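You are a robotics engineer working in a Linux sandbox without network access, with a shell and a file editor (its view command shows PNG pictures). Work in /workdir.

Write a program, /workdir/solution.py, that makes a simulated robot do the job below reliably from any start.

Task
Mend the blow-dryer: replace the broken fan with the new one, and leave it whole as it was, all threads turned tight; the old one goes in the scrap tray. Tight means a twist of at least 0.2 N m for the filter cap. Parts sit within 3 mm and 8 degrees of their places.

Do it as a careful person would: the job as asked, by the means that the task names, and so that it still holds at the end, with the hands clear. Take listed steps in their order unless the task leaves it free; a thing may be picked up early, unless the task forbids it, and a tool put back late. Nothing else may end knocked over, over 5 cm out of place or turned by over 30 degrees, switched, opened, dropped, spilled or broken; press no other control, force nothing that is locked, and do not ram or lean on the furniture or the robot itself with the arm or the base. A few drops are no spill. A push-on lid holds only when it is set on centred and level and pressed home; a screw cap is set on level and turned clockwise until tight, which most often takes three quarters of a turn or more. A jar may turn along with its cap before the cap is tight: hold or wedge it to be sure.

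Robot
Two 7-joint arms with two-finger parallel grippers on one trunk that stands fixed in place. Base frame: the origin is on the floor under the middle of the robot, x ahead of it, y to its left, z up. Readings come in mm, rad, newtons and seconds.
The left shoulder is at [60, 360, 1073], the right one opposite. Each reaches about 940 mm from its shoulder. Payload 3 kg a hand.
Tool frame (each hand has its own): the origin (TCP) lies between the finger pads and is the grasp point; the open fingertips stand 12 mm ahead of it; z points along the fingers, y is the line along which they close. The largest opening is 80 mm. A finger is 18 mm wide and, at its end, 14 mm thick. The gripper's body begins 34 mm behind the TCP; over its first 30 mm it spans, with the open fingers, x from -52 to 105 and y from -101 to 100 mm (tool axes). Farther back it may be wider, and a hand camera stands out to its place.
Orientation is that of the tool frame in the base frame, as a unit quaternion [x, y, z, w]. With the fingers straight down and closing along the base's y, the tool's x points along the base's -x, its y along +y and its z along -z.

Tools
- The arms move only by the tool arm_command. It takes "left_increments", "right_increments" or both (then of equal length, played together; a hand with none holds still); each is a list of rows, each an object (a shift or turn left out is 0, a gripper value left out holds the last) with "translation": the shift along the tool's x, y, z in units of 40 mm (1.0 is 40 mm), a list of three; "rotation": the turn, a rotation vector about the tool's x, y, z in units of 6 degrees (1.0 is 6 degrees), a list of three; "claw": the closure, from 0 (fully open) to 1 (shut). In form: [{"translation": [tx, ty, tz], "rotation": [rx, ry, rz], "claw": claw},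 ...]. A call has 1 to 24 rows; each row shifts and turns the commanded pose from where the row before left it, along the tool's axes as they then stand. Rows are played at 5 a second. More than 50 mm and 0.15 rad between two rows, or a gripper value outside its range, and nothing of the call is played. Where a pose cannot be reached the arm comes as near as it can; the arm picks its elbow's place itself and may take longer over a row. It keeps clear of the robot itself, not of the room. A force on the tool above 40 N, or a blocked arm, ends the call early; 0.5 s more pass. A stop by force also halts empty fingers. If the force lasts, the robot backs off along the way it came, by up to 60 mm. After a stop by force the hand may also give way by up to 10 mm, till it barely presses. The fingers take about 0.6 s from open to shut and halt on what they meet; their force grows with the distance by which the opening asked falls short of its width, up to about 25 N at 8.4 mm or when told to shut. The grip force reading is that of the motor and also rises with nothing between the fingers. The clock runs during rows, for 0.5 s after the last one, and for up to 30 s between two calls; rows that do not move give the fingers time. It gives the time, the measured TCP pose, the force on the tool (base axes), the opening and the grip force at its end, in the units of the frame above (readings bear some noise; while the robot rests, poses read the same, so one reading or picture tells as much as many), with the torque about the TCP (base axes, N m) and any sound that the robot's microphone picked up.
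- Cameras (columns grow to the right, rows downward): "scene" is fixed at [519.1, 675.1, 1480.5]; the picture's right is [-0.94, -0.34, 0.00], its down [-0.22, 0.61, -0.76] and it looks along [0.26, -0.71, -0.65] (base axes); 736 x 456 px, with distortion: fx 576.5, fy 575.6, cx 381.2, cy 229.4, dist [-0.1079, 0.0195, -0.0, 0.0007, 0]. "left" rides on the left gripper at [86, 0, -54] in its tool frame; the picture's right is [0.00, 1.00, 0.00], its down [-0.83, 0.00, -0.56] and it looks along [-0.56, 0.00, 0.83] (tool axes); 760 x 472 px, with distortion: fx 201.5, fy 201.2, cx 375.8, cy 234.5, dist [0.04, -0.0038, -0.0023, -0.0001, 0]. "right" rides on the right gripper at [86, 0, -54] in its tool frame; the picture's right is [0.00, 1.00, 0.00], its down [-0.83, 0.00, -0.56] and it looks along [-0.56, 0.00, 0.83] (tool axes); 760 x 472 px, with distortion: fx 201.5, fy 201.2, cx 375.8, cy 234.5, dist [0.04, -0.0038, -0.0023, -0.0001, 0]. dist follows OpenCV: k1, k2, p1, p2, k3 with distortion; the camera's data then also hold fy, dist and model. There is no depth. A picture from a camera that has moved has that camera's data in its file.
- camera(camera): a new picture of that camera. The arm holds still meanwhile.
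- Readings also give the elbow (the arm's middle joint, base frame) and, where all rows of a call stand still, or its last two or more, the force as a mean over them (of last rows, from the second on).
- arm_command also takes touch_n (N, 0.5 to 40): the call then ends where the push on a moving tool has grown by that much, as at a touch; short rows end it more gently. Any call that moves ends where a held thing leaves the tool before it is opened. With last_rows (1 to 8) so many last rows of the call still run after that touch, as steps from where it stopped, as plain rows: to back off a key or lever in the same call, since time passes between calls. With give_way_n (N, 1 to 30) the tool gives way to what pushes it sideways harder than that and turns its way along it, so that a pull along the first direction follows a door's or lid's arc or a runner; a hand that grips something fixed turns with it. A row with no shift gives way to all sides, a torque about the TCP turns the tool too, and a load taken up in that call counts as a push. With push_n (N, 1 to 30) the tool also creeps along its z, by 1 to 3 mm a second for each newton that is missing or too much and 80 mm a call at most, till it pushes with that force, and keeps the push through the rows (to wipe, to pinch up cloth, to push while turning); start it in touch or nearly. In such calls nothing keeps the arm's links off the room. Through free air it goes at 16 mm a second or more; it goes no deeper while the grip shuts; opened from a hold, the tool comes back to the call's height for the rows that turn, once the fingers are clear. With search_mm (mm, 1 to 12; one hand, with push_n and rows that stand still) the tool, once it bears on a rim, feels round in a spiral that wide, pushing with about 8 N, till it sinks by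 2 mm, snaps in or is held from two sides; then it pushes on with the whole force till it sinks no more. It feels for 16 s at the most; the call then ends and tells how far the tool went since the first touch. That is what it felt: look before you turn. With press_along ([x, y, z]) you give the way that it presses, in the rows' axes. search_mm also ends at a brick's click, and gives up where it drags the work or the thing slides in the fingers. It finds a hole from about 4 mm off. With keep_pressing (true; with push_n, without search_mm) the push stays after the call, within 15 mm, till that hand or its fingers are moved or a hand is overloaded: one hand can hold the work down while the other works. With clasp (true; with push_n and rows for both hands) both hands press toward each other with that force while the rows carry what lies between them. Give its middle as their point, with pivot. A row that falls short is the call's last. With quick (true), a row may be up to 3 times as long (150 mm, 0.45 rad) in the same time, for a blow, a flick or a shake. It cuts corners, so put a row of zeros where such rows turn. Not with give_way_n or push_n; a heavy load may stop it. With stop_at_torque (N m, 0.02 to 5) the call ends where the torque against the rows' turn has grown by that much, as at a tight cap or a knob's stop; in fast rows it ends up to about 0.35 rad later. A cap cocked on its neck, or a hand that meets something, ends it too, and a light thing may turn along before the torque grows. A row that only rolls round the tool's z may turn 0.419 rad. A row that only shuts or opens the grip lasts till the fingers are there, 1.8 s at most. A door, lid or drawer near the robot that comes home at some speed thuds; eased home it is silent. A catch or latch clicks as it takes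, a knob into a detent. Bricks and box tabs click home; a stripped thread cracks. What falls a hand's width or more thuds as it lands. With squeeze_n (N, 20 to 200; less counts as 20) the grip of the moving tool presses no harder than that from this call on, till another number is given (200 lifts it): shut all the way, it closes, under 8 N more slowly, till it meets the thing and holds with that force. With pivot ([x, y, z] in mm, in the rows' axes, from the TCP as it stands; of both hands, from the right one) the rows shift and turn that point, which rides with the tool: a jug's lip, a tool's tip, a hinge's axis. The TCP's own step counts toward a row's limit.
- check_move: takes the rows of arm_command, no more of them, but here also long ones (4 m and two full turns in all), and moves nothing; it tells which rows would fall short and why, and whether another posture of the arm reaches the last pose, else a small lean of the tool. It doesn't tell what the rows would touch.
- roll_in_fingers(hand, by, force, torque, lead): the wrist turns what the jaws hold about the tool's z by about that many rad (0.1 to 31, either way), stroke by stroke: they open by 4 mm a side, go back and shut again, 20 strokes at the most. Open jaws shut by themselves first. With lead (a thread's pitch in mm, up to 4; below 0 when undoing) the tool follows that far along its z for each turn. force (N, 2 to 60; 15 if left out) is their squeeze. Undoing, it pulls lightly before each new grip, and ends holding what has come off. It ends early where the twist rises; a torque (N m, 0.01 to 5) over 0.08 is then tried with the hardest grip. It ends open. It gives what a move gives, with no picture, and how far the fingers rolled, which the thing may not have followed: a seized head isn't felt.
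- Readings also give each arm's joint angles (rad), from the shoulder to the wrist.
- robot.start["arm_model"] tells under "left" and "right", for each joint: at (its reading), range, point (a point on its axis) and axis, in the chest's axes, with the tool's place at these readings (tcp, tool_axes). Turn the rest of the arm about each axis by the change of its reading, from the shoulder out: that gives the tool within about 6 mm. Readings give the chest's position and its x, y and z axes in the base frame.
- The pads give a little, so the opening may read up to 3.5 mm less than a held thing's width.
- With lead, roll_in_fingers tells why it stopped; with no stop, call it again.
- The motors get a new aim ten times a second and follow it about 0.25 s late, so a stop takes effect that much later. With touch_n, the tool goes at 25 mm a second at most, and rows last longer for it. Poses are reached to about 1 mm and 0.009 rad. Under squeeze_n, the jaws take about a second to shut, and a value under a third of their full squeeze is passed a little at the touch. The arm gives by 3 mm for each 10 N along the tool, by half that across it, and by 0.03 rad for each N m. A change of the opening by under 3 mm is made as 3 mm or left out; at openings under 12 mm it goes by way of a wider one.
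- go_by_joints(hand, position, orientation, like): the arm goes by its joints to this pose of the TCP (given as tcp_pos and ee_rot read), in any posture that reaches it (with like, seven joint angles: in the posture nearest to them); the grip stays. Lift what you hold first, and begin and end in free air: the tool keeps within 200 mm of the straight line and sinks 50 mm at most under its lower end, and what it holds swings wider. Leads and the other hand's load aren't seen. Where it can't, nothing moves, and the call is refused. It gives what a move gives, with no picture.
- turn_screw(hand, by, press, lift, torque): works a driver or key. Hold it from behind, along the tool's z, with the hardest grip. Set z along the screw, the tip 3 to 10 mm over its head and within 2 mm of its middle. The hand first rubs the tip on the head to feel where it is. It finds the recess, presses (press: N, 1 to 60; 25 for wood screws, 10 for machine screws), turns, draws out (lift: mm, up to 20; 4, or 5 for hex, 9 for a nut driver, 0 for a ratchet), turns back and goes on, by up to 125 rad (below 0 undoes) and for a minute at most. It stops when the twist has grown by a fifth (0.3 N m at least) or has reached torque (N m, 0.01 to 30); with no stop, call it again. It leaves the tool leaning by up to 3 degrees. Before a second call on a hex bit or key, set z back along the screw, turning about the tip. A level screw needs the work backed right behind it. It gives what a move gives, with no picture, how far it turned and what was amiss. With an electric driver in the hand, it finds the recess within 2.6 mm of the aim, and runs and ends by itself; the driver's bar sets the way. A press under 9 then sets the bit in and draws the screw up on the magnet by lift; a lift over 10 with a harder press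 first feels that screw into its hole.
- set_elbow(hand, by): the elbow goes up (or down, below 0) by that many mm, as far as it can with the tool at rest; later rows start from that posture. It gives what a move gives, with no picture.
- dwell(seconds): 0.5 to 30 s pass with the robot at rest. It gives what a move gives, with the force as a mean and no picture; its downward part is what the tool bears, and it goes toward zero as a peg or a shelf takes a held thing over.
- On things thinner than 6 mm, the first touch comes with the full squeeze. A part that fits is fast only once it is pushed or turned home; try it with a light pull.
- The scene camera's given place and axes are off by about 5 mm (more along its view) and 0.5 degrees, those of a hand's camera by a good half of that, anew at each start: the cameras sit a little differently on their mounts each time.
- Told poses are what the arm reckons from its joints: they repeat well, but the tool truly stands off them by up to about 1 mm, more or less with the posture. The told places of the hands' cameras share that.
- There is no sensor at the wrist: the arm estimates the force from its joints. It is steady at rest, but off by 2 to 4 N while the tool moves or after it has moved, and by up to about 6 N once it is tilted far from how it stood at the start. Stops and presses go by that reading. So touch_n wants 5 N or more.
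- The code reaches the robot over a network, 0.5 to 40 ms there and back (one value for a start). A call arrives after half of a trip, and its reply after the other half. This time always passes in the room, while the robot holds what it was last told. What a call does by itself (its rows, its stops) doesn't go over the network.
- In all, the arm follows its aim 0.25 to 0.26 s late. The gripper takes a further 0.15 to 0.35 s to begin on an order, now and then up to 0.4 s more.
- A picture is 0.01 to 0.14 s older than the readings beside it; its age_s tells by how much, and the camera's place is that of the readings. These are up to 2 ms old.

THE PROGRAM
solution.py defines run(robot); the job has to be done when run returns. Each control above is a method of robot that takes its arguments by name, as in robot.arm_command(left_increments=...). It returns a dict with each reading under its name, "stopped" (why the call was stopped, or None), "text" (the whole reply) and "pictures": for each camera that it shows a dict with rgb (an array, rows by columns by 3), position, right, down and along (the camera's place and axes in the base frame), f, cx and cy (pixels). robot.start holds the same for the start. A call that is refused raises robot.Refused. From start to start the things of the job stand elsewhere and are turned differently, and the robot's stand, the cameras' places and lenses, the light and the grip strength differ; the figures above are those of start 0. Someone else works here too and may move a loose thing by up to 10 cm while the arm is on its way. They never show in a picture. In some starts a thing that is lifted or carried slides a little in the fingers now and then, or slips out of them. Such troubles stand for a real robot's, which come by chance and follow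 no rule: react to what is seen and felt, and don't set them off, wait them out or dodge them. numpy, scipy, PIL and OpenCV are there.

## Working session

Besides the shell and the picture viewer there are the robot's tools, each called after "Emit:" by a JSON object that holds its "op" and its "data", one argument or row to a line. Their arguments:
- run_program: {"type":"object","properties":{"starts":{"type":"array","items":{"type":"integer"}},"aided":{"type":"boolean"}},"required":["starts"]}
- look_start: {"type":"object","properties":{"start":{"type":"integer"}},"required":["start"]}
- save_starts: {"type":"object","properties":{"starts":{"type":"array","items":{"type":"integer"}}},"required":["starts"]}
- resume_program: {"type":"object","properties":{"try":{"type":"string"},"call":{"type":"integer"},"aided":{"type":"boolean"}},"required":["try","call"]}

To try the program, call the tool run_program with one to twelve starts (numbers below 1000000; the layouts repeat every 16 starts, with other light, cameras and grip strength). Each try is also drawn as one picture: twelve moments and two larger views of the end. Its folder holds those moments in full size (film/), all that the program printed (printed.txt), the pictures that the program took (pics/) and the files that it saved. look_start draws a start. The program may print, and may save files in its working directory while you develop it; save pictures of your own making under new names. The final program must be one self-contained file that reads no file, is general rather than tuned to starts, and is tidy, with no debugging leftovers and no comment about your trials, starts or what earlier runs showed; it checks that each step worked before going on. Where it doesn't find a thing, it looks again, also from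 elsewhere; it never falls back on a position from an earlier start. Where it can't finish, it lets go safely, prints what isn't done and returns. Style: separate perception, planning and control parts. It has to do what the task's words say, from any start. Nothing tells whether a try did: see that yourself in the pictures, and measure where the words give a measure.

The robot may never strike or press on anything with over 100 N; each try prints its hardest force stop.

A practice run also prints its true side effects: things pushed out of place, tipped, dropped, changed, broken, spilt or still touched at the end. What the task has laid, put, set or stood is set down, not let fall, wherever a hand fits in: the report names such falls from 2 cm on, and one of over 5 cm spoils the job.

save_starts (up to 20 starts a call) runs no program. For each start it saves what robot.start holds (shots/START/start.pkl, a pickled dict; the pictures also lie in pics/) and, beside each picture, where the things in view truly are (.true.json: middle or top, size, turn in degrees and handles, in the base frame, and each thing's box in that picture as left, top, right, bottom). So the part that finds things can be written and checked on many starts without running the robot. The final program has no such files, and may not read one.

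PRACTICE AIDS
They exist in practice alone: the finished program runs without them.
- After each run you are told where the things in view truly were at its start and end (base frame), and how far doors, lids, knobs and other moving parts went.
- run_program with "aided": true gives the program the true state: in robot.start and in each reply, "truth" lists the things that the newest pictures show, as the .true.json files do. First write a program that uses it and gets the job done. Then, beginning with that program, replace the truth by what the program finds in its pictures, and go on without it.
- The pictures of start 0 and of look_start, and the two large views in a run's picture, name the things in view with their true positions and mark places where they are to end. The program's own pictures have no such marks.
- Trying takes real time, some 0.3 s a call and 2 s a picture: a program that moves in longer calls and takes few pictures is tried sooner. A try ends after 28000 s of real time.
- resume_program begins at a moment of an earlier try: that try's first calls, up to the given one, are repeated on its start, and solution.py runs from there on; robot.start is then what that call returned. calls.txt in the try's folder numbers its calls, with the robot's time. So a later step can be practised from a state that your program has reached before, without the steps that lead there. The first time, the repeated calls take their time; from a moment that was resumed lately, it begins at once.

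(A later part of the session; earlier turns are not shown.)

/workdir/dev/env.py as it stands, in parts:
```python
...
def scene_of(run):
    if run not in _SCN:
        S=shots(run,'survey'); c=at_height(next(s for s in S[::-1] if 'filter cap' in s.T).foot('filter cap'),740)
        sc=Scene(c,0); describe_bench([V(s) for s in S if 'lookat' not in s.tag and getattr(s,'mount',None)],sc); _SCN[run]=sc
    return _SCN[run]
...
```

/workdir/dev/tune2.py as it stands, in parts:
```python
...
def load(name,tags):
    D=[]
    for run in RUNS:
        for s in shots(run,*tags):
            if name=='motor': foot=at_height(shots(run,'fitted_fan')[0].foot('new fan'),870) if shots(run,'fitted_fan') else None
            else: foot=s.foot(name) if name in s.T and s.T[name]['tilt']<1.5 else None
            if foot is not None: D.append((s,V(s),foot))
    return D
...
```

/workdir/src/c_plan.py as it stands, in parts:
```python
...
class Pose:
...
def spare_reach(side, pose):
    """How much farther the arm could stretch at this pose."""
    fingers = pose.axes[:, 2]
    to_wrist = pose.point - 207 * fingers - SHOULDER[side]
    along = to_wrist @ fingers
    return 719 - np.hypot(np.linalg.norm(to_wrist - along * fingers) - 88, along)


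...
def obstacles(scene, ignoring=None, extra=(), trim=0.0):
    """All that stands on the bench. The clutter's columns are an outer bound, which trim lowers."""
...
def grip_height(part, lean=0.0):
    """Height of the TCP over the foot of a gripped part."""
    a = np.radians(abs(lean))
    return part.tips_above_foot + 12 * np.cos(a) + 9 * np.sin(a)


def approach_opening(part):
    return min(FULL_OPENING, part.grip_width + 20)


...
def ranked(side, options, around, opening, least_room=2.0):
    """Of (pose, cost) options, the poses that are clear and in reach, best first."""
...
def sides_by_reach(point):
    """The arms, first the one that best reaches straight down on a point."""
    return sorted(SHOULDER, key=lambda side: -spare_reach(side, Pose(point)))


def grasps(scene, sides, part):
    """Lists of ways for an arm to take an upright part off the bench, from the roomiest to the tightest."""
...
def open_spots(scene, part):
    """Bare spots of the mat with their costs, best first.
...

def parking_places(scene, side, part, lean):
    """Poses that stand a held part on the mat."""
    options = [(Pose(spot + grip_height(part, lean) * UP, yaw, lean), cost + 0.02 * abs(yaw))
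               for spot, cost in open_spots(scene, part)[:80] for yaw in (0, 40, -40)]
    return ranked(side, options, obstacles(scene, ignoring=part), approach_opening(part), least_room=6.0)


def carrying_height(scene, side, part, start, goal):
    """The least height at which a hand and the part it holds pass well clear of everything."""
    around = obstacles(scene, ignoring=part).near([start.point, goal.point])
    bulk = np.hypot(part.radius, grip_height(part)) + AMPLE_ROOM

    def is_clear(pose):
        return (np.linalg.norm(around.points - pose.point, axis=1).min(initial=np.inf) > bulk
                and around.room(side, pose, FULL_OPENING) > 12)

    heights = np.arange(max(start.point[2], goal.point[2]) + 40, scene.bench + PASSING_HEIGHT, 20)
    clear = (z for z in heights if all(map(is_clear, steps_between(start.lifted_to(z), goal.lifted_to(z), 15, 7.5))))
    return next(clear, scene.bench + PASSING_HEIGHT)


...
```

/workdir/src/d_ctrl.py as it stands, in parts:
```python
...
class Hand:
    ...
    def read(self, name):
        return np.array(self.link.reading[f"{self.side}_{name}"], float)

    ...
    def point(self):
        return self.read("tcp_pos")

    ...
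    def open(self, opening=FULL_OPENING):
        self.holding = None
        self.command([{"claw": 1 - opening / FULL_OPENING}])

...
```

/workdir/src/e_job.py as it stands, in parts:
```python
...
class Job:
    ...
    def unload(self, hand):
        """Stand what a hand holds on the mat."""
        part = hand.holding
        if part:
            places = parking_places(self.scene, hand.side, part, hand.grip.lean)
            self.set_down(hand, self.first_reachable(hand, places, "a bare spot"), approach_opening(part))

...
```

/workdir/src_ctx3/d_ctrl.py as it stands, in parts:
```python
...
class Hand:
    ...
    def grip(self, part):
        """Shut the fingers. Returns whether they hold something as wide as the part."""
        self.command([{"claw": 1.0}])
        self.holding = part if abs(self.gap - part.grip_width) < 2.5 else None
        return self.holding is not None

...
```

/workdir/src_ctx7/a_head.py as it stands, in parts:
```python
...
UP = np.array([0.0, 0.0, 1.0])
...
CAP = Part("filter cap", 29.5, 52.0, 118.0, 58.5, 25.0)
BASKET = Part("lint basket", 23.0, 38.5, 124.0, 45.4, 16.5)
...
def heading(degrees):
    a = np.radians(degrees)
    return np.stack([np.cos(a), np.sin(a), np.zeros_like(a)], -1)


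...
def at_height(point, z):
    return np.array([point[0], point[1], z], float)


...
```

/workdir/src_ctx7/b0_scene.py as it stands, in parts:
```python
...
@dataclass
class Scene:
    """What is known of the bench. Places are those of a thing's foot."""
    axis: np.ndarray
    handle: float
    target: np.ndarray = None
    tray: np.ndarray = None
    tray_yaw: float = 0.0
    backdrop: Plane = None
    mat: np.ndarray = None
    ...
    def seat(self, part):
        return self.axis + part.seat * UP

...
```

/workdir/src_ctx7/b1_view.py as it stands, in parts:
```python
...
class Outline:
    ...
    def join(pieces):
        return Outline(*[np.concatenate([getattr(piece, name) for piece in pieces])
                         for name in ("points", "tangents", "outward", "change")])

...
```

View /workdir/runs/043_start75/film.png

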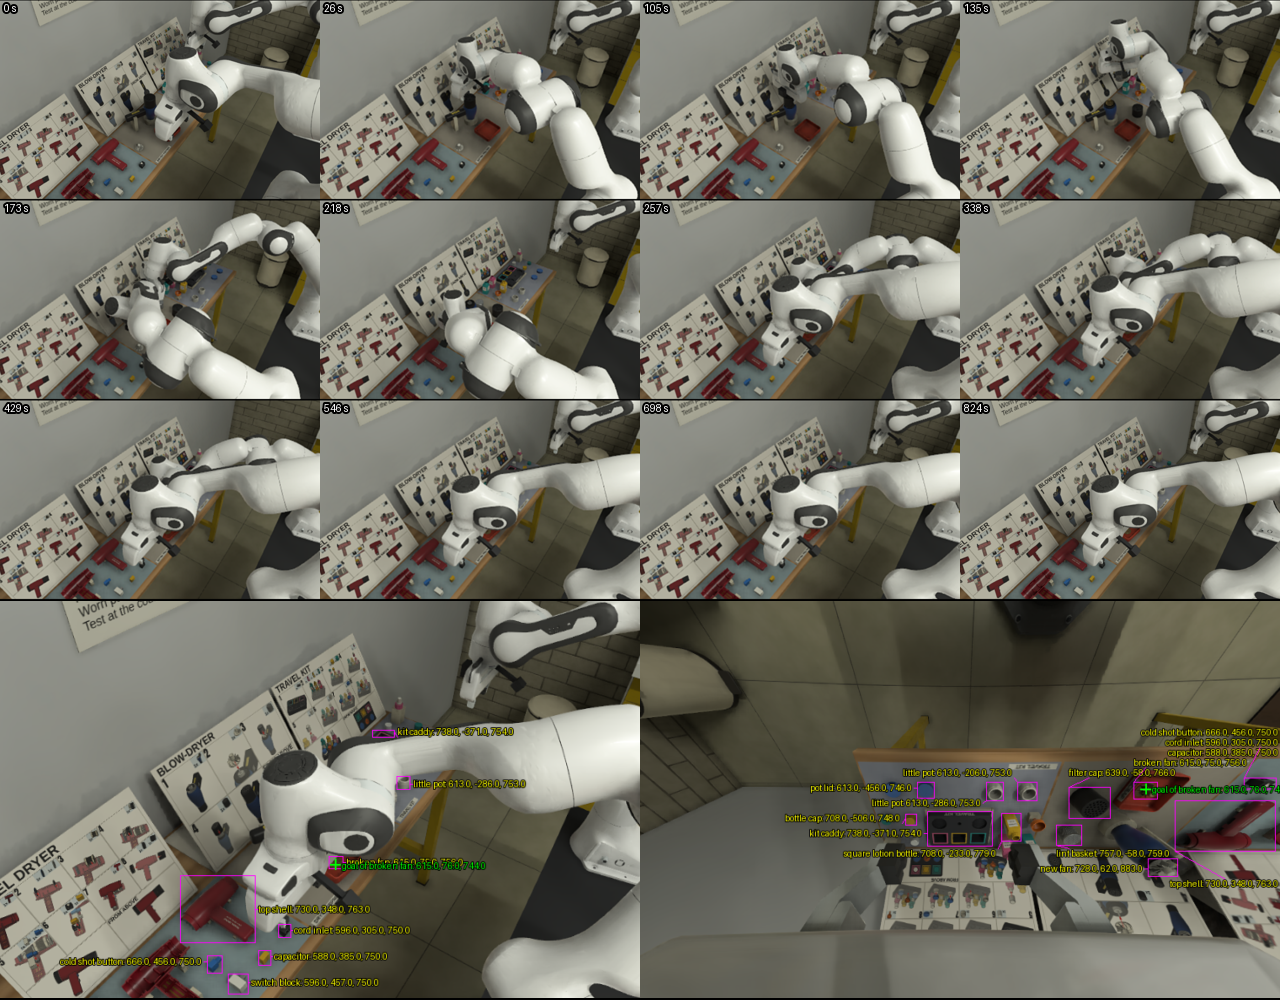

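View /workdir/runs/043_start84/film.png

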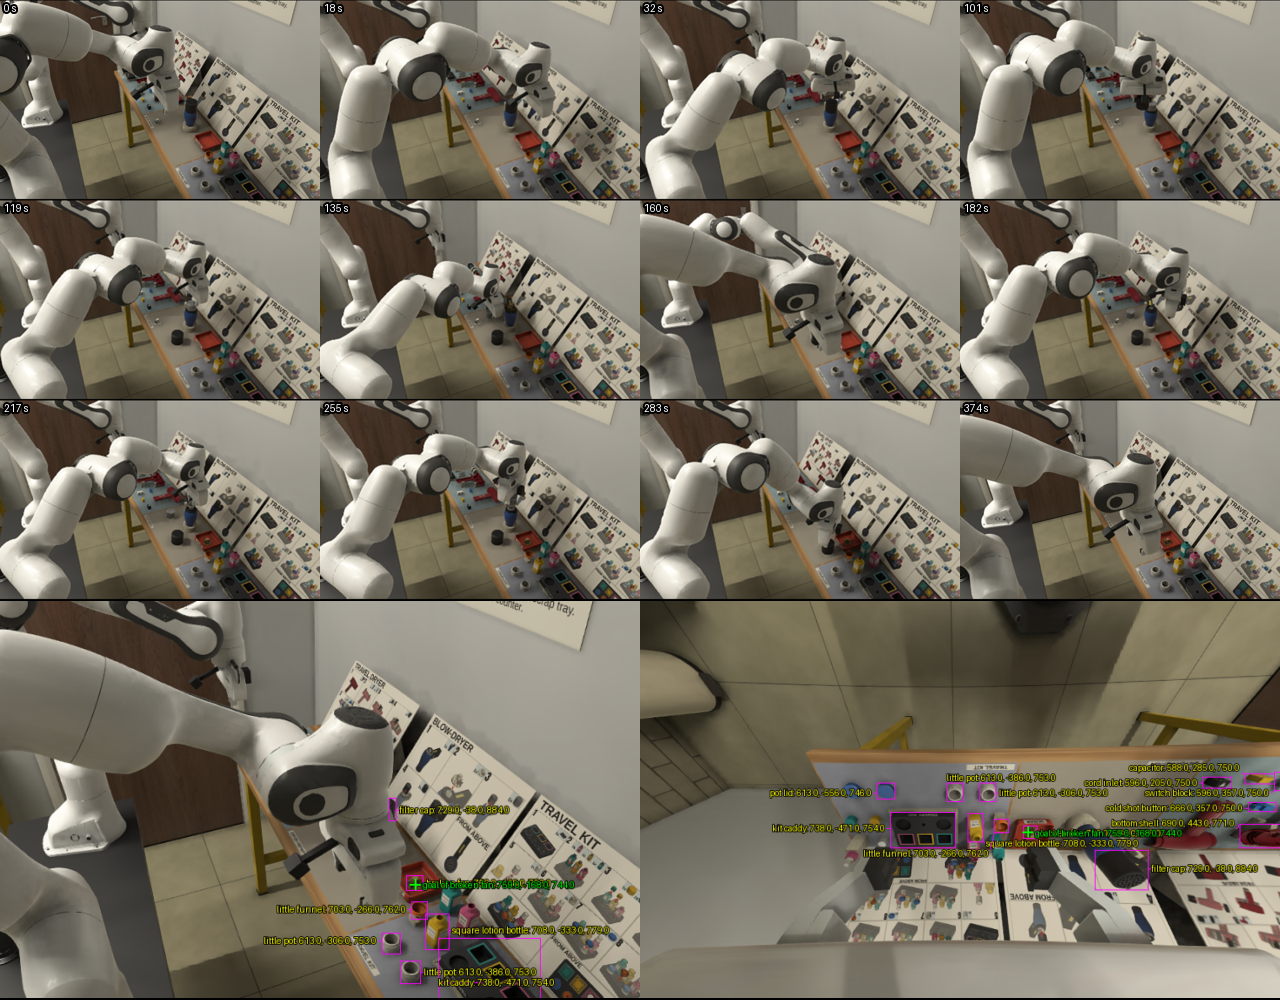

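```bash
cd /workdir; ls runs/043_start75 runs/043_start84; ls dev; cat runs/043_start84/printed.txt
```

```text
runs/043_start75:
calls.txt
film
film.png
pics
printed.txt
solution.py

runs/043_start84:
calls.txt
film
film.png
pics
printed.txt
solution.py
build.sh
cal0.py
cal1.py
cal2.py
cal3.py
cal4.py
cam.py
clean_v1.py
clean_v2.py
clean_v3.py
col1.py
col2.py
col3.py
cov1.py
cross.py
data.py
ds.py
env.py
exp_leaf.py
fal1.py
fal2.py
fal3.py
fal4.py
fal5.py
fal6.py
fit0.py
fit1.py
job0.py
kin.py
lib.py
lint.py
mkresume.py
mounts.pkl
or1.py
ov0.png
ov1.png
ov1.py
ov2.png
ov2.py
ov3.png
overview.py
pf1.py
pf2.py
pf3.py
plan0.py
plan1.py
plan2.py
plan3.py
q1.py
q2.py
q3.py
q4.py
q5.py
q6.py
q7.py
q8.py
q9.py
reg1.py
reg2.py
reg3.py
sc_0.pkl
sc_1.pkl
sc_10.pkl
sc_11.pkl
sc_12.pkl
sc_13.pkl
sc_14.pkl
sc_15.pkl
sc_2.pkl
sc_3.pkl
sc_4.pkl
sc_5.pkl
sc_6.pkl
sc_7.pkl
sc_8.pkl
sc_9.pkl
scenes.pkl
spy.py
summ.py
sv1.py
t_cap.py
t_drop.py
t_fan.py
t_jam.py
t_loose.py
t_perch.py
t_resume.py
t_tip.py
t_tumble.py
tune1.py
tune2.py
v.png
verify.py
view.py
x1.py
x2.py
x3.py
x4.py
x5.py
x6.py
x7.py
x8.py
x9.py
y1.py
y2.py
y3.py
y4.py
y5.py
y6.py
y7.py
y8.py
The blow-dryer is mended.
```

```bash
cd /workdir; cut -c1-170 runs/043_start84/calls.txt | tail -42; for s in 26 36 34 27; do echo == $s; grep -n -i "roll" runs/025_start$s/log.txt | cut -c1-420; done
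```

```text
179 271.9 s check_move
180 274.0 s arm_command
181 274.0 s camera
182 275.5 s arm_command
183 276.9 s arm_command
184 276.9 s camera
185 277.1 s check_move
186 278.8 s arm_command
187 278.8 s camera
188 279.0 s check_move
189 280.9 s arm_command
190 280.9 s camera
191 281.7 s arm_command
192 283.0 s arm_command
193 283.1 s camera
194 283.9 s arm_command
195 284.6 s arm_command
196 285.3 s arm_command
197 286.0 s arm_command
198 286.8 s arm_command
199 287.5 s arm_command
200 289.6 s arm_command
201 291.2 s arm_command
202 292.3 s arm_command
203 294.9 s arm_command
204 294.9 s camera
205 295.9 s arm_command
206 296.6 s arm_command
207 297.3 s arm_command
208 298.1 s arm_command
209 298.8 s arm_command
210 302.6 s arm_command
211 362.3 s roll_in_fingers
212 363.4 s arm_command
213 365.0 s arm_command
214 366.7 s arm_command
215 367.4 s arm_command
216 367.4 s camera
217 369.9 s arm_command
218 370.7 s arm_command
219 370.7 s camera
220 373.9 s arm_command
== 26
7:35    | setaside-takeoff-liftoff-filter ['fingers rolled: -13.439', 'strokes: 5', 'stopped: it has come off its thread and is still held'] right [777.8 -88.5 904.5] F[-1.1  1.1 -1.1]
50:193    | puton-filter ['fingers rolled: 12.497', 'strokes: 7', 'stopped: the twist at the wrist rose to the torque asked for'] right [777.2 -87.3 895. ] F[-1.4  1.  -0.4]
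== 36
7:35    | setaside-takeoff-liftoff-filter ['fingers rolled: -13.614', 'strokes: 5', 'stopped: it has come off its thread and is still held'] right [727.3 -38.6 906.4] F[-0.8  0.7  0. ]
50:187    | puton-filter ['fingers rolled: 12.514', 'strokes: 7', 'stopped: the twist at the wrist rose to the torque asked for'] right [727.7 -37.2 898.1] F[-0.3  1.   0.4]
== 34
7:39    | setaside-takeoff-liftoff-filter ['fingers rolled: -13.963', 'strokes: 5', 'stopped: it has come off its thread and is still held'] left [729.3  62.3 907.3] F[ 0.1  0.7 -0.4]
54:215    | puton-filter ['fingers rolled: 12.863', 'strokes: 6', 'stopped: the twist at the wrist rose to the torque asked for'] left [727.9  62.8 897.5] F[ 0.8  0.  -1.2]
== 27
7:35    | setaside-takeoff-liftoff-filter ['fingers rolled: -13.963', 'strokes: 5', 'stopped: it has come off its thread and is still held'] left [728.4  61.5 906.8] F[-0.5  0.1  0.9]
50:182    | puton-filter ['fingers rolled: 12.881', 'strokes: 6', 'stopped: the twist at the wrist rose to the torque asked for'] left [726.9  61.7 895.8] F[-0.8 -0.3  1.9]
```

```bash
cd /workdir && cut -c1-120 runs/043_start75/calls.txt | sed -n '1,30p;165,235p' | awk '{printf "%s | ", $0} NR%3==0 {print ""}'; cat dev/mkresume.py; cat dev/env.py; cat dev/build.sh; ls runs/043_start75/pics | head -60
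```

```text
1 1.8 s arm_command | 2 2.5 s arm_command | 3 3.4 s arm_command | 
4 4.1 s arm_command | 5 4.1 s camera | 6 4.2 s camera | 
7 6.2 s arm_command | 8 8.3 s arm_command | 9 8.3 s camera | 
10 9.8 s arm_command | 11 9.8 s camera | 12 11.2 s arm_command | 
13 11.2 s camera | 14 13.5 s arm_command | 15 16.0 s arm_command | 
16 16.0 s camera | 17 17.5 s arm_command | 18 17.5 s camera | 
19 18.8 s arm_command | 20 18.8 s camera | 21 22.5 s arm_command | 
22 23.2 s arm_command | 23 23.2 s camera | 24 25.8 s arm_command | 
25 26.5 s arm_command | 26 26.5 s camera | 27 32.8 s arm_command | 
28 33.5 s arm_command | 29 33.5 s camera | 30 36.0 s arm_command | 
165 259.0 s arm_command | 166 260.1 s arm_command | 167 260.8 s arm_command | 
168 261.7 s check_move | 169 265.4 s arm_command | 170 266.7 s arm_command | 
171 269.4 s arm_command | 172 270.5 s arm_command | 173 271.8 s arm_command | 
174 273.3 s arm_command | 175 275.2 s arm_command | 176 275.2 s camera | 
177 276.7 s arm_command | 178 276.7 s camera | 179 278.1 s arm_command | 
180 278.1 s camera | 181 280.4 s arm_command | 182 282.7 s arm_command | 
183 282.7 s camera | 184 284.4 s arm_command | 185 284.4 s camera | 
186 285.9 s arm_command | 187 285.9 s camera | 188 303.5 s arm_command | 
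189 307.0 s arm_command | 190 308.1 s arm_command | 191 308.1 s camera | 
192 311.7 s arm_command | 193 312.4 s arm_command | 194 312.4 s camera | 
195 316.3 s arm_command | 196 317.0 s arm_command | 197 317.0 s camera | 
198 320.9 s arm_command | 199 321.6 s arm_command | 200 321.6 s camera | 
201 324.8 s check_move | 202 330.3 s arm_command | 203 331.3 s arm_command | 
204 331.3 s camera | 205 332.2 s arm_command | 206 333.7 s arm_command | 
207 333.7 s camera | 208 334.5 s arm_command | 209 335.2 s arm_command | 
210 335.9 s arm_command | 211 336.6 s arm_command | 212 337.3 s arm_command | 
213 338.0 s arm_command | 214 340.0 s arm_command | 215 341.6 s arm_command | 
216 342.8 s arm_command | 217 343.5 s arm_command | 218 344.4 s check_move | 
219 345.5 s arm_command | 220 348.2 s arm_command | 221 349.4 s arm_command | 
222 350.7 s arm_command | 223 352.2 s arm_command | 224 354.1 s arm_command | 
225 354.1 s camera | 226 355.8 s arm_command | 227 355.8 s camera | 
228 357.1 s arm_command | 229 357.1 s camera | 230 360.2 s arm_command | 
231 362.5 s arm_command | 232 362.5 s camera | 233 364.0 s arm_command | 
234 364.0 s camera | 235 365.4 s arm_command | # python mkresume.py run call part  -> dev/t_resume.py : rebuild Job state and recover the part
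from env import *
import base64,zlib
run,call,name='/workdir/runs/'+sys.argv[1],int(sys.argv[2]),sys.argv[3]
sc=scene_of(run); T={}
for s in shots(run):
    if s.call<=call: T.update(s.T)
d={k:(np.asarray(v).tolist()) for k,v in sc.__dict__.items() if k in('axis','handle','tray','tray_yaw','mat','bare_spots','clutter','low_clutter')}
d['b']=(sc.backdrop.point.tolist(),sc.backdrop.normal.tolist())
d['lying']={n:[*T[n]['centre'][:2],float(sc.bench)] for n in('filter cap','lint basket','new fan') if T[n]['centre'][2]<800}
blob=base64.b64encode(zlib.compress(pickle.dumps(d))).decode()
open('/workdir/dev/t_resume.py','w').write(f'''
def run(robot):
    import base64,zlib,pickle
    global SPY
    SPY=Spy(robot); job=SPY.job=Job(SPY)
    d=pickle.loads(zlib.decompress(base64.b64decode("{blob}")))
    b=d.pop('b'); ly=d.pop('lying'); P={{p.name:p for p in (CAP,BASKET,NEW_FAN)}}
    sc=job.scene=Scene(**{{k:np.array(v) if isinstance(v,list) else v for k,v in d.items()}},backdrop=Plane(*map(np.array,b)))
    sc.lying={{P[n]:np.array(v) for n,v in ly.items()}}; sc.fitted=[OLD_FAN]; sc.clutter=sc.clutter.reshape(-1,3)
    job.worker=job.hands[sides_by_reach(sc.seat(CAP)+60*UP)[0]]
    first=[1]
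    def step(part):
        if first: first.pop(); raise Lost('resumed',sc.axis+(-200,0,0))
    try:
        for h in job.hands.values(): h.open()
        job.persist(step,{name}); print('ok',sc.lying[{name}])
    except Exception: print(traceback.format_exc()[-400:])
    job.withdraw(); SPY.log('END',0)
''')
import sys,glob,time,pickle; sys.path.insert(0,'/workdir/dev')
from data import *
for _f in sorted(glob.glob('/workdir/src/[abc]*.py')): exec(compile(open(_f).read(),_f,'exec'))
np.set_printoptions(suppress=True,linewidth=200,precision=2)
NOM=Mount(np.array([86.3,0,-54.]),Rot.from_matrix([[0,1,0],[-.8271,0,-.562],[-.562,0,.8271]]).as_matrix(),np.ones(3))
def V(s,mount=None): return View(s.picture,s.p,s.R,s.gap,mount or (Mount(*s.mount) if getattr(s,'mount',None) else MOUNT.get((s.run,s.side),NOM)))
try: MOUNT={k:Mount(*m) for k,m in pickle.load(open('/workdir/dev/mounts.pkl','rb')).items()}
except Exception: MOUNT={}

def SC(run):
    d=pickle.load(open('/workdir/dev/scenes.pkl','rb'))[run]; L=d['low_clutter']; d['low_clutter']=L[(L[:,1]<d['mat'][:,1].min())|(L[:,1]>d['mat'][:,1].max())]; return Scene(**(d|{'backdrop':Plane(*d['backdrop'])}))

_SCN={}
def scene_of(run):
    if run not in _SCN:
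        S=shots(run,'survey'); c=at_height(next(s for s in S[::-1] if 'filter cap' in s.T).foot('filter cap'),740)
        sc=Scene(c,0); describe_bench([V(s) for s in S if 'lookat' not in s.tag and getattr(s,'mount',None)],sc); _SCN[run]=sc
    return _SCN[run]
def at(run,*calls): return [s for s in shots(run) if s.call in calls]
#!/bin/sh
cd /workdir
if [ "$1" = spy ]; then cat src/*.py dev/spy.py $2 > solution.py; else cat src/*.py > solution.py; fi
python -m pyflakes solution.py 2>/dev/null | head; python -c "import ast;ast.parse(open('/workdir/solution.py').read())"
000_left.json
000_left.png
000_right.json
000_right.png
000_scene.json
000_scene.png
005_left.json
005_left.png
006_right.json
006_right.png
010_right.json
010_right.png
012_right.json
012_right.png
014_right.json
014_right.png
018_left.json
018_left.png
020_left.json
020_left.png
023_left.json
023_left.png
026_left.json
026_left.png
030_left.json
030_left.png
034_left.json
034_left.png
037_left.json
037_left.png
058_left.json
058_left.png
062_left.json
062_left.png
065_left.json
065_left.png
080_left.json
080_left.png
084_left.json
084_left.png
087_left.json
087_left.png
115_right.json
115_right.png
117_right.json
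117_right.png
123_right.json
123_right.png
124_right.json
124_right.png
129_left.json
129_left.png
132_left.json
132_left.png
136_left.json
136_left.png
139_left.json
139_left.png
151_left.json
151_left.png
```

```bash
cd /workdir && cat dev/data.py | head -70; cat dev/verify.py; python - <<'E'
import glob,json,numpy as np
for f in sorted(glob.glob('/workdir/runs/043_start75/pics/*.json'))[3:62]:
    j=json.load(open(f)); print(f[-15:-5].strip('/s'),np.round(j['position']).astype(int),end=' | ')
E
```

```text
import glob,pickle,os,cv2,numpy as np
from scipy.spatial.transform import Rotation as Rot
class Shot:
    def __init__(s,f,png):
        d=pickle.load(open(f,'rb')); s.__dict__.update(d); s.png=png; s.run=os.path.dirname(f); s.name=os.path.basename(s.run)+'/'+os.path.basename(f)[:-4]
        s.T={t['name']:t for t in (d['truth'] or []) if 'centre' in t}
        s.tray=next((t for t in (d['truth'] or []) if t['name']=='scrap tray' and 'top' in t),None)
        if s.q is not None: s.R=Rot.from_quat(s.q).as_matrix(); s.p=np.array(s.p)
    @property
    def rgb(s): return cv2.imread(s.png)[:,:,::-1]
    @property
    def picture(s): return dict(s.pic,rgb=s.rgb)
    def foot(s,name):
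        t=s.T[name]; return np.array([*t['centre'][:2],t['foot_top_z'][0]])
def shots(run,*tags):
    P=sorted(glob.glob(run+'/[0-9]*.pkl'),key=lambda f:int(os.path.basename(f).split('_')[0])); G=sorted([g for g in glob.glob(run+'/pics/*.png') if '/000_' not in g],key=lambda f:int(os.path.basename(f).split('_')[0]))
    assert len(P)==len(G),(run,len(P),len(G))
    S=[Shot(f,g) for f,g in zip(P,G)]
    return [s for s in S if not tags or s.tag.startswith(tags)]
RUNS=sorted(glob.glob('/workdir/runs/01[78]_*'),key=lambda r:int(r.split('start')[-1]))
def montage(ims,cols,out='/workdir/dev/v.png'):
    ims=list(ims)
    while len(ims)%cols: ims.append(np.zeros_like(ims[0]))
    cv2.imwrite(out,np.vstack([np.hstack(ims[i:i+cols]) for i in range(0,len(ims),cols)]))
def crop(rgb,box,sc,gamma=1.0,text=None):
    x0,y0,x1,y1=box
    im=cv2.resize(np.ascontiguousarray(rgb[y0:y1,x0:x1,::-1]).astype(np.float32),None,fx=sc,fy=sc,interpolation=cv2.INTER_CUBIC)
    im=(255*np.clip(im/255.,0,1)**gamma).astype(np.uint8)
    if text: cv2.putText(im,text,(3,14),0,0.45,(0,255,255),1)
    return im
def dots(im,uv,box,sc,col=(0,255,0),r=0):
    for p in (np.reshape(uv,(-1,2))-box[:2]+0.5)*sc-0.5:
        if np.isfinite(p).all() and np.abs(p).max()<1e4: cv2.circle(im,(int(round(p[0])),int(round(p[1]))),r,col,-1)
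    return im
from env import *
import json
ims=[]
runs=sorted(glob.glob(f'/workdir/runs/{sys.argv[1]}_*'),key=lambda r:int(r.split('start')[-1]))
for z,name in ((981,'fan'),(988.5,'basket'),(996,'cap')):
    for run in runs:
        F=sorted(glob.glob(run+'/pics/*.json')); J=[(f,json.load(open(f))) for f in F if 'true' not in f]
        f=[f for f,j in J if abs(j['position'][2]-z)<3.2 and 'scene' not in f][-1]
        ims.append(crop(cv2.imread(f[:-5]+'.png')[:,:,::-1],(315,175,435,315),0.95,0.8,text=run[-2:]+' '+os.path.basename(f)[:3]))
montage(ims,len(runs))
005_left [ 513  200 1124] | 006_right [ 514 -200 1124] | 010_right [ 532    3 1043] | 012_right [ 534 -128 1044] | 014_right [ 628 -122 1043] | 018_left [ 532  122 1043] | 020_left [ 533  252 1043] | 023_left [ 628  246 1044] | 026_left [700 142 995] | 030_left [641  62 995] | 034_left [698 142 995] | 037_left [640  63 995] | 058_left [551 -58 890] | 062_left [698 143 987] | 065_left [641  63 988] | 080_left [681   8 881] | 084_left [697 142 980] | 087_left [640  62 981] | 115_right [518  93 968] | 117_right [518  93 886] | 123_right [518  93 890] | 124_right [518  94 890] | 129_left [697 144 961] | 132_left [641  62 962] | 136_left [ 670  321 1022] | 139_left [670 321 863] | 151_left [640  62 994] | 170_left [698 143 980] | 174_left [641  62 980] | 178_right [ 712 -126 1024] | 181_right [ 712 -126  867] | 200_right [ 531    1 1043] | 202_right [ 531 -127 1043] | 204_right [ 626 -123 1042] | 207_left [ 530  121 1044] | 209_left [ 530  252 1043] | 211_left [ 625  246 1042] | 216_right [706  38 934] | 219_right [649 -57 934] | 222_right [ 732 -164  934] | 226_right [ 857 -113  933] | 230_right [ 675  -28 1023] | 233_right [676 -28 867] | 252_right [ 531    1 1042] | 254_right [ 530 -127 1043] | 257_right [ 626 -123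 1042] | 260_left [ 531  121 1043] | 262_left [ 529  253 1042] | 264_left [ 626  245 1043] | 269_right [704  37 934] | 272_right [648 -58 933] | 275_right [ 731 -166  933] | 278_right [ 855 -114  933] | 283_right [ 677  -28 1023] | 286_right [676 -29 866] | 305_right [ 531    4 1043] | 307_right [ 531 -129 1042] | 309_right [ 626 -122 1043] | 312_left [ 530  123 1043] | 
```

```bash
cd /workdir && cp -r src src_ctx8 && python - <<'E'
import re
p='src/b0_scene.py'; s=open(p).read()
print(s[s.index('class Scene'):s.index('class Scene')+400])
E
grep -n "worker" src/*.py | head -40; python - <<'E'
import pickle
d=pickle.load(open('/workdir/dev/scenes.pkl','rb')); print(len(d)); 
for k,v in d.items(): print(k[-12:],v['axis'].round(),v['tray'].round(),{getattr(a,'name',a):b.round() for a,b in v.get('lying',{}).items()},end=' | ')
print(list(v))
E
ls -d runs/02[25]_*
```

```text
class Scene:
    """What is known of the bench. Places are those of a thing's foot."""
    axis: np.ndarray
    handle: float
    target: np.ndarray = None
    tray: np.ndarray = None
    tray_yaw: float = 0.0
    backdrop: Plane = None
    mat: np.ndarray = None
    bare_spots: np.ndarray = None
    clutter: np.ndarray = None
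    low_clutter: np.ndarray = None
    first_views: list = None
    lyi
src/e_job.py:21:        self.worker = None
src/e_job.py:125:        self.worker = self.hands[sides_by_reach(scene.seat(CAP) + 60 * UP)[0]]
src/e_job.py:138:        for hand in sorted(self.hands.values(), key=lambda hand: hand is self.worker):
src/e_job.py:147:        hand, scene = self.use(self.worker.side), self.scene
src/e_job.py:224:        hand, raised = self.worker, foot[2] - self.scene.seat(part)[2]
src/e_job.py:370:        hand = self.fetch(part, sorted(SHOULDER, key=lambda side: side != self.worker.side))
src/e_job.py:373:        poses = fittings(scene, hand.side, part, hand.grip) if hand is self.worker else []
src/e_job.py:391:        hand, (clear, gone_in) = self.worker, ENTRY[part]
src/e_job.py:409:        hand, snapped = self.worker, self.link.heard("snap")
runs/022_start10
runs/022_start11
runs/022_start14
runs/022_start15
runs/022_start16
runs/022_start17
runs/022_start18
runs/022_start19
runs/022_start20
runs/022_start21
runs/022_start22
runs/022_start23
runs/025_start23
runs/025_start26
runs/025_start27
runs/025_start28
runs/025_start29
runs/025_start30
runs/025_start31
runs/025_start32
runs/025_start33
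runs/025_start34
runs/025_start35
runs/025_start36Traceback (most recent call last):
  File "<stdin>", line 2, in <module>
AttributeError: Can't get attribute 'Part' on <module '__main__' from '<stdin>'>
```

```bash
cd /workdir && python - <<'E'
p='src/c_plan.py'; s=open(p).read()
a=s.index('def parking_places'); b=s.index('def carrying_height')
s=s[:a]+'''def parking_places(scene, side, part, grip, fitter):
    """Poses that stand a held part on the mat: best not where it was taken, and well in reach of the fitting arm."""
    def drawback(spot):
        spare = min(spare_reach(arm, Pose(spot + grip_height(part) * UP)) for arm in (side, fitter))
        return 3 * max(8 - spare, 0) + 10 * (np.linalg.norm((spot - grip.point)[:2]) < 25)

    spots = [(spot, cost + drawback(spot)) for spot, cost in open_spots(scene, part)]
    options = [(Pose(spot + grip_height(part, grip.lean) * UP, yaw, grip.lean), cost + 0.02 * abs(yaw))
               for spot, cost in sorted(spots, key=lambda option: option[1])[:80] for yaw in (0, 40, -40, 70, -70)]
    return ranked(side, options, obstacles(scene, ignoring=part), approach_opening(part), least_room=6.0)


'''+s[b:]
open(p,'w').write(s)
p='src/e_job.py'; s=open(p).read()
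s=s.replace("parking_places(self.scene, hand.side, part, hand.grip.lean)","parking_places(self.scene, hand.side, part, hand.grip, self.worker.side)")
open(p,'w').write(s)
E
grep -n "parking_places" dev/*.py | grep -v clean_ | cut -c1-150
cat > dev/pk1.py <<'E'
from env import *
import copy
exec(open('/workdir/src_ctx8/c_plan.py').read().split('def parking_places')[1].split('def carrying_height')[0].join(['def old_places','']))
runs=[f'/workdir/runs/022_start{i}' for i in (10,11,14,15,16,17,18,19,20,21,22,23)]+[f'/workdir/runs/025_start{i}' for i in (28,29)]
D=pickle.load(open('/workdir/dev/scenes.pkl','rb')) if 0 else None
rng=np.random.default_rng(0)
def okfrac(sc,w,part,spot):
    n=0
    for i in range(6):
        sc.lying[part]=spot+3*heading(60*i)
        side,poses=next(grasps(sc,[w],part)); n+=bool(poses)
    del sc.lying[part]; return n
for run in runs[int(sys.argv[1])::2]:
    sc=scene_of(run); w=sides_by_reach(sc.seat(CAP)+60*UP)[0]; o='left' if w=='right' else 'right'
    out=f'{run[-7:]} {w[0]} axis{sc.axis[:2].round()}'
    for name,f in (('old',lambda s,side,part: old_places(s,side,part,0)),('new',lambda s,side,part: parking_places(s,side,part,Pose(s.seat(part)),w))):
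        s=copy.deepcopy(sc); out+='\n   '+name
        for part in (CAP,BASKET):
            for side in (o,w):
                t=time.time(); P=f(s,side,part); t=time.time()-t
                if not P: out+=f' {side[0]}:NONE'; continue
                spot=at_height(P[0].point,s.bench)
                out+=f' {side[0]}:{spot[:2].round().astype(int)} y{P[0].yaw} sp{spare_reach(w,P[0]):.0f} ok{okfrac(s,w,part,spot)}'
            s.lying[part]=spot; s.fitted.remove(part); out+=f' ({t:.1f}s) |'
    print(out,flush=True)
E
cd dev; (python pk1.py 0 > /tmp/a.txt 2>&1 & python pk1.py 1 > /tmp/b.txt 2>&1; wait); cat /tmp/a.txt /tmp/b.txt
```

```text
dev/job0.py:92:        pose=s.first(hand,parking_places(s.scene,hand.side,part),s.high)
dev/plan1.py:22:        p=parking_places(sc,W,part)[0]; print('  park',sh(sc,W,p,approach_opening(part)),round(time.time()-t,1)); sc.lying[part]=at_he
dev/plan2.py:7:        sc.fitted.remove(part); P=parking_places(sc,side,part); sc.lying[part]=at_height(P[0].point,sc.bench); out.append(((P[0].point-
dev/q3.py:7:        sc.fitted.remove(part); p=parking_places(sc,w,part,0)[0]; sc.lying[part]=at_height(p.point,sc.bench)
start10 r axis[778. -88.]
   old l:[ 668 -118] y0 sp146 ok6 r:[ 678 -158] y0 sp150 ok6 (0.5s) | l:[638 -88] y-40 sp160 ok6 r:[638 -88] y-40 sp160 ok6 (0.5s) |
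   new l:[ 668 -118] y0 sp146 ok6 r:[ 678 -158] y0 sp150 ok6 (0.9s) | l:[638 -88] y-40 sp160 ok6 r:[638 -88] y-40 sp160 ok6 (0.8s) |
start14 l axis[778.  12.]
   old r:[678 -48] y0 sp60 ok6 l:[678 -48] y0 sp60 ok6 (0.6s) | r:[648  42] y-40 sp130 ok6 l:[648  42] y-40 sp130 ok6 (0.6s) |
   new r:[678 -48] y0 sp60 ok6 l:[678 -48] y0 sp60 ok6 (0.9s) | r:[658  42] y-70 sp122 ok6 l:[658  42] y-70 sp122 ok6 (0.9s) |
start16 l axis[778. 112.]
   old r:[678  42] y0 sp105 ok6 l:[678  42] y0 sp105 ok6 (0.7s) | r:NONE l:[718 232] y-40 sp129 ok6 (0.9s) |
   new r:[678  42] y0 sp105 ok6 l:[678  42] y0 sp105 ok6 (1.2s) | r:[688 -38] y70 sp56 ok6 l:[718 232] y-40 sp129 ok6 (1.3s) |
start18 l axis[728.  62.]
   old r:[638 162] y0 sp189 ok6 l:[638 162] y0 sp189 ok6 (0.7s) | r:[628   2] y0 sp128 ok6 l:[628   2] y0 sp128 ok6 (0.7s) |
   new r:[638 162] y0 sp189 ok6 l:[638 162] y0 sp189 ok6 (1.1s) | r:[628   2] y0 sp128 ok6 l:[628   2] y0 sp128 ok6 (1.1s) |
start20 r axis[728. -38.]
   old l:[628 -98] y0 sp174 ok6 r:[628 -98] y0 sp174 ok6 (0.7s) | l:[678  82] y-40 sp40 ok6 r:[678  82] y-40 sp40 ok6 (0.8s) |
   new l:[628 -98] y0 sp174 ok6 r:[628 -98] y0 sp174 ok6 (1.1s) | l:[688 102] y-70 sp21 ok6 r:[688 102] y-70 sp21 ok6 (1.3s) |
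start22 l axis[728.  12.]
   old r:[628 -48] y0 sp101 ok6 l:[628 -48] y0 sp101 ok6 (0.7s) | r:[668 132] y-40 sp149 ok6 l:[668 132] y-40 sp149 ok6 (0.8s) |
   new r:[628 -48] y0 sp101 ok6 l:[628 -48] y0 sp101 ok6 (1.2s) | r:[668 132] y-40 sp149 ok6 l:[678 142] y-70 sp143 ok6 (1.3s) |
start28 l axis[778.  62.]
   old r:[678 -28] y0 sp71 ok6 l:[688 162] y0 sp142 ok6 (0.7s) | r:[678 -28] y0 sp70 ok6 l:[678 -28] y0 sp70 ok6 (0.8s) |
   new r:[678 -28] y0 sp71 ok6 l:[688 162] y0 sp142 ok6 (1.2s) | r:[678 -28] y0 sp70 ok6 l:[678 -28] y0 sp70 ok6 (1.2s) |
start11 l axis[728.  62.]
   old r:[628 -58] y0 sp95 ok6 l:[628 -58] y0 sp95 ok6 (0.6s) | r:[738 -58] y-40 sp4 ok6 l:[738 -58] y-40 sp4 ok6 (0.5s) |
   new r:[628 -58] y0 sp95 ok6 l:[628 -58] y0 sp95 ok6 (1.0s) | r:[728 -58] y-40 sp12 ok6 l:[728 -58] y-40 sp12 ok6 (0.8s) |
start15 l axis[728. 112.]
   old r:[628  52] y0 sp154 ok6 l:[658 232] y0 sp188 ok6 (0.7s) | r:[628  52] y0 sp152 ok6 l:[628  52] y0 sp152 ok6 (0.6s) |
   new r:[628  52] y0 sp154 ok6 l:[658 232] y0 sp188 ok6 (1.1s) | r:[628  52] y0 sp152 ok6 l:[628  52] y0 sp152 ok6 (1.0s) |
start17 l axis[728.  12.]
   old r:[628  92] y0 sp172 ok6 l:[628  92] y0 sp172 ok6 (0.6s) | r:[628 -48] y0 sp100 ok6 l:[628 -48] y0 sp100 ok6 (0.6s) |
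   new r:[628  92] y0 sp172 ok6 l:[628  92] y0 sp172 ok6 (1.1s) | r:[628 -48] y0 sp100 ok6 l:[628 -48] y0 sp100 ok6 (1.0s) |
start19 l axis[778.  12.]
   old r:[678 -58] y0 sp55 ok6 l:[678 -58] y0 sp55 ok6 (0.6s) | r:[658  32] y-40 sp117 ok6 l:[658  32] y-40 sp117 ok6 (0.7s) |
   new r:[678 -58] y0 sp55 ok6 l:[678 -58] y0 sp55 ok6 (1.0s) | r:[658  32] y-40 sp117 ok6 l:[658  32] y-40 sp117 ok6 (1.2s) |
start21 l axis[778.  62.]
   old r:[678   2] y0 sp87 ok6 l:[678   2] y0 sp87 ok6 (0.7s) | r:[648 182] y40 sp184 ok6 l:[708 182] y0 sp127 ok6 (0.8s) |
   new r:[678   2] y0 sp87 ok6 l:[678   2] y0 sp87 ok6 (1.2s) | r:[688 -88] y70 sp29 ok6 l:[708 182] y0 sp127 ok6 (1.3s) |
start23 l axis[728.  12.]
   old r:[638 112] y0 sp171 ok6 l:[638 112] y0 sp171 ok6 (0.7s) | r:[628 -48] y0 sp100 ok6 l:[628 -48] y0 sp100 ok6 (0.6s) |
   new r:[638 112] y0 sp171 ok6 l:[638 112] y0 sp171 ok6 (1.1s) | r:[628 -48] y0 sp100 ok6 l:[628 -48] y0 sp100 ok6 (1.0s) |
start29 l axis[778. 112.]
   old r:[678  52] y0 sp110 ok6 l:[678  52] y0 sp110 ok6 (0.6s) | r:[658 152] y-40 sp165 ok6 l:[668 162] y-40 sp159 ok6 (0.7s) |
   new r:[678  52] y0 sp110 ok6 l:[678  52] y0 sp110 ok6 (1.0s) | r:[658 152] y-40 sp165 ok6 l:[668 162] y-40 sp159 ok6 (1.2s) |
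```

```bash
cd /workdir && python - <<'E'
p='src/c_plan.py'; s=open(p).read()
a=s.index('def parking_places'); b=s.index('def carrying_height')
s=s[:a]+'''def parking_places(scene, side, part, grip, fitter):
    """Poses that stand a held part on the mat: best not where it was taken, and well in reach of the fitting arm."""
    def drawback(spot):
        spare = min(spare_reach(arm, Pose(spot + grip_height(part) * UP)) for arm in (side, fitter))
        return 3 * max(8 - spare, 0) + 10 * (np.linalg.norm((spot - grip.point)[:2]) < 25)

    spots = sorted(((spot, cost + drawback(spot)) for spot, cost in open_spots(scene, part)), key=lambda pair: pair[1])
    options = [(Pose(spot + grip_height(part, grip.lean) * UP, yaw, grip.lean), cost + toll)
               for spot, cost in spots[:80] for yaw, toll in ((0, 0), (40, 0.8), (-40, 0.8), (70, 10), (-70, 10))]
    return ranked(side, options, obstacles(scene, ignoring=part), approach_opening(part), least_room=6.0)


'''+s[b:]
open(p,'w').write(s)
E
cat > dev/t_over.py <<'E'

_grasps=grasps; _seen=set()
def grasps(scene,sides,part):
    if part in (CAP,BASKET) and part not in _seen:
        sides=sides[::-1]
    return _grasps(scene,sides,part)
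_pp=parking_places
def parking_places(scene,side,part,grip,fitter):
    if grip.point[2]<830: _seen.add(part)
    return _pp(scene,side,part,grip,fitter)
E
dev/build.sh spy dev/t_over.py; tail -30 dev/spy.py
```

```text
        if r is not None and name=='find_cup': err=f"TRUE {SPY.known.get(part.name)}"[:150]
        elif r is not None and part and name!='find_held': err=f"err {r-SPY.foot(part.name)} tilt {SPY.known.get(part.name,{}).get('tilt')}"
        if r is None and part: err=f"TRUTH {SPY.foot(part.name)} tilt {SPY.known.get(part.name,{}).get('tilt')}"
        if name=='find_held': err=f'ref {a[2]}'
        SPY.log(name,part.name if part else '',r,err,'q %.2f'%LASTQ[0],'%.1fs'%(time.process_time()-t)); return r
    globals()[name]=f
LASTQ=[0]
_fs=fit_shape
def fit_shape(*a):
    r=_fs(*a); LASTQ[0]=r[1]; return r
for _n,_p in (('find_cup',2),('find_standing',2),('find_seated',2),('find_motor',None),('find_held',1),('find_tray',None),('find_dryer',None),('find_handle',None)): _wrap(_n,_p)
def _logged(cls,name):
    g=getattr(cls,name)
    def f(obj,*a,**k):
        r=g(obj,*a,**k); SPY.log(name,*[getattr(x,'name',getattr(x,'side',x)) for x in a if not isinstance(x,list) and not inspect.isgenerator(x)],'->',r if name!='plan_grasp' else (r[0].side,r[1])); return r
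    setattr(cls,name,f)
for _n in ('first_reachable','plan_grasp'): _logged(Job,_n)
_rec=Job.recover
def _recover(obj,part,trouble):
    SPY.log('TROUBLE',trouble); return _rec(obj,part,trouble)
Job.recover=_recover
def run(robot):
    global SPY
    SPY=Spy(robot); job=SPY.job=Job(SPY)
    try: job.run()
    except Exception: print(traceback.format_exc()[-900:])
    SPY.log('END',SPY.last['time'],{k:(v.get('centre') or v.get('top'),v.get('tilt')) for k,v in SPY.known.items() if k.split()[-1] in('cap','fan','basket','tray')})
_ch=carrying_height
def carrying_height(sc,side,part,a,b):
    t=time.process_time(); z=_ch(sc,side,part,a,b); SPY.log('carry',part.name,round(z-sc.bench),'%.1fs'%(time.process_time()-t)); return z
```

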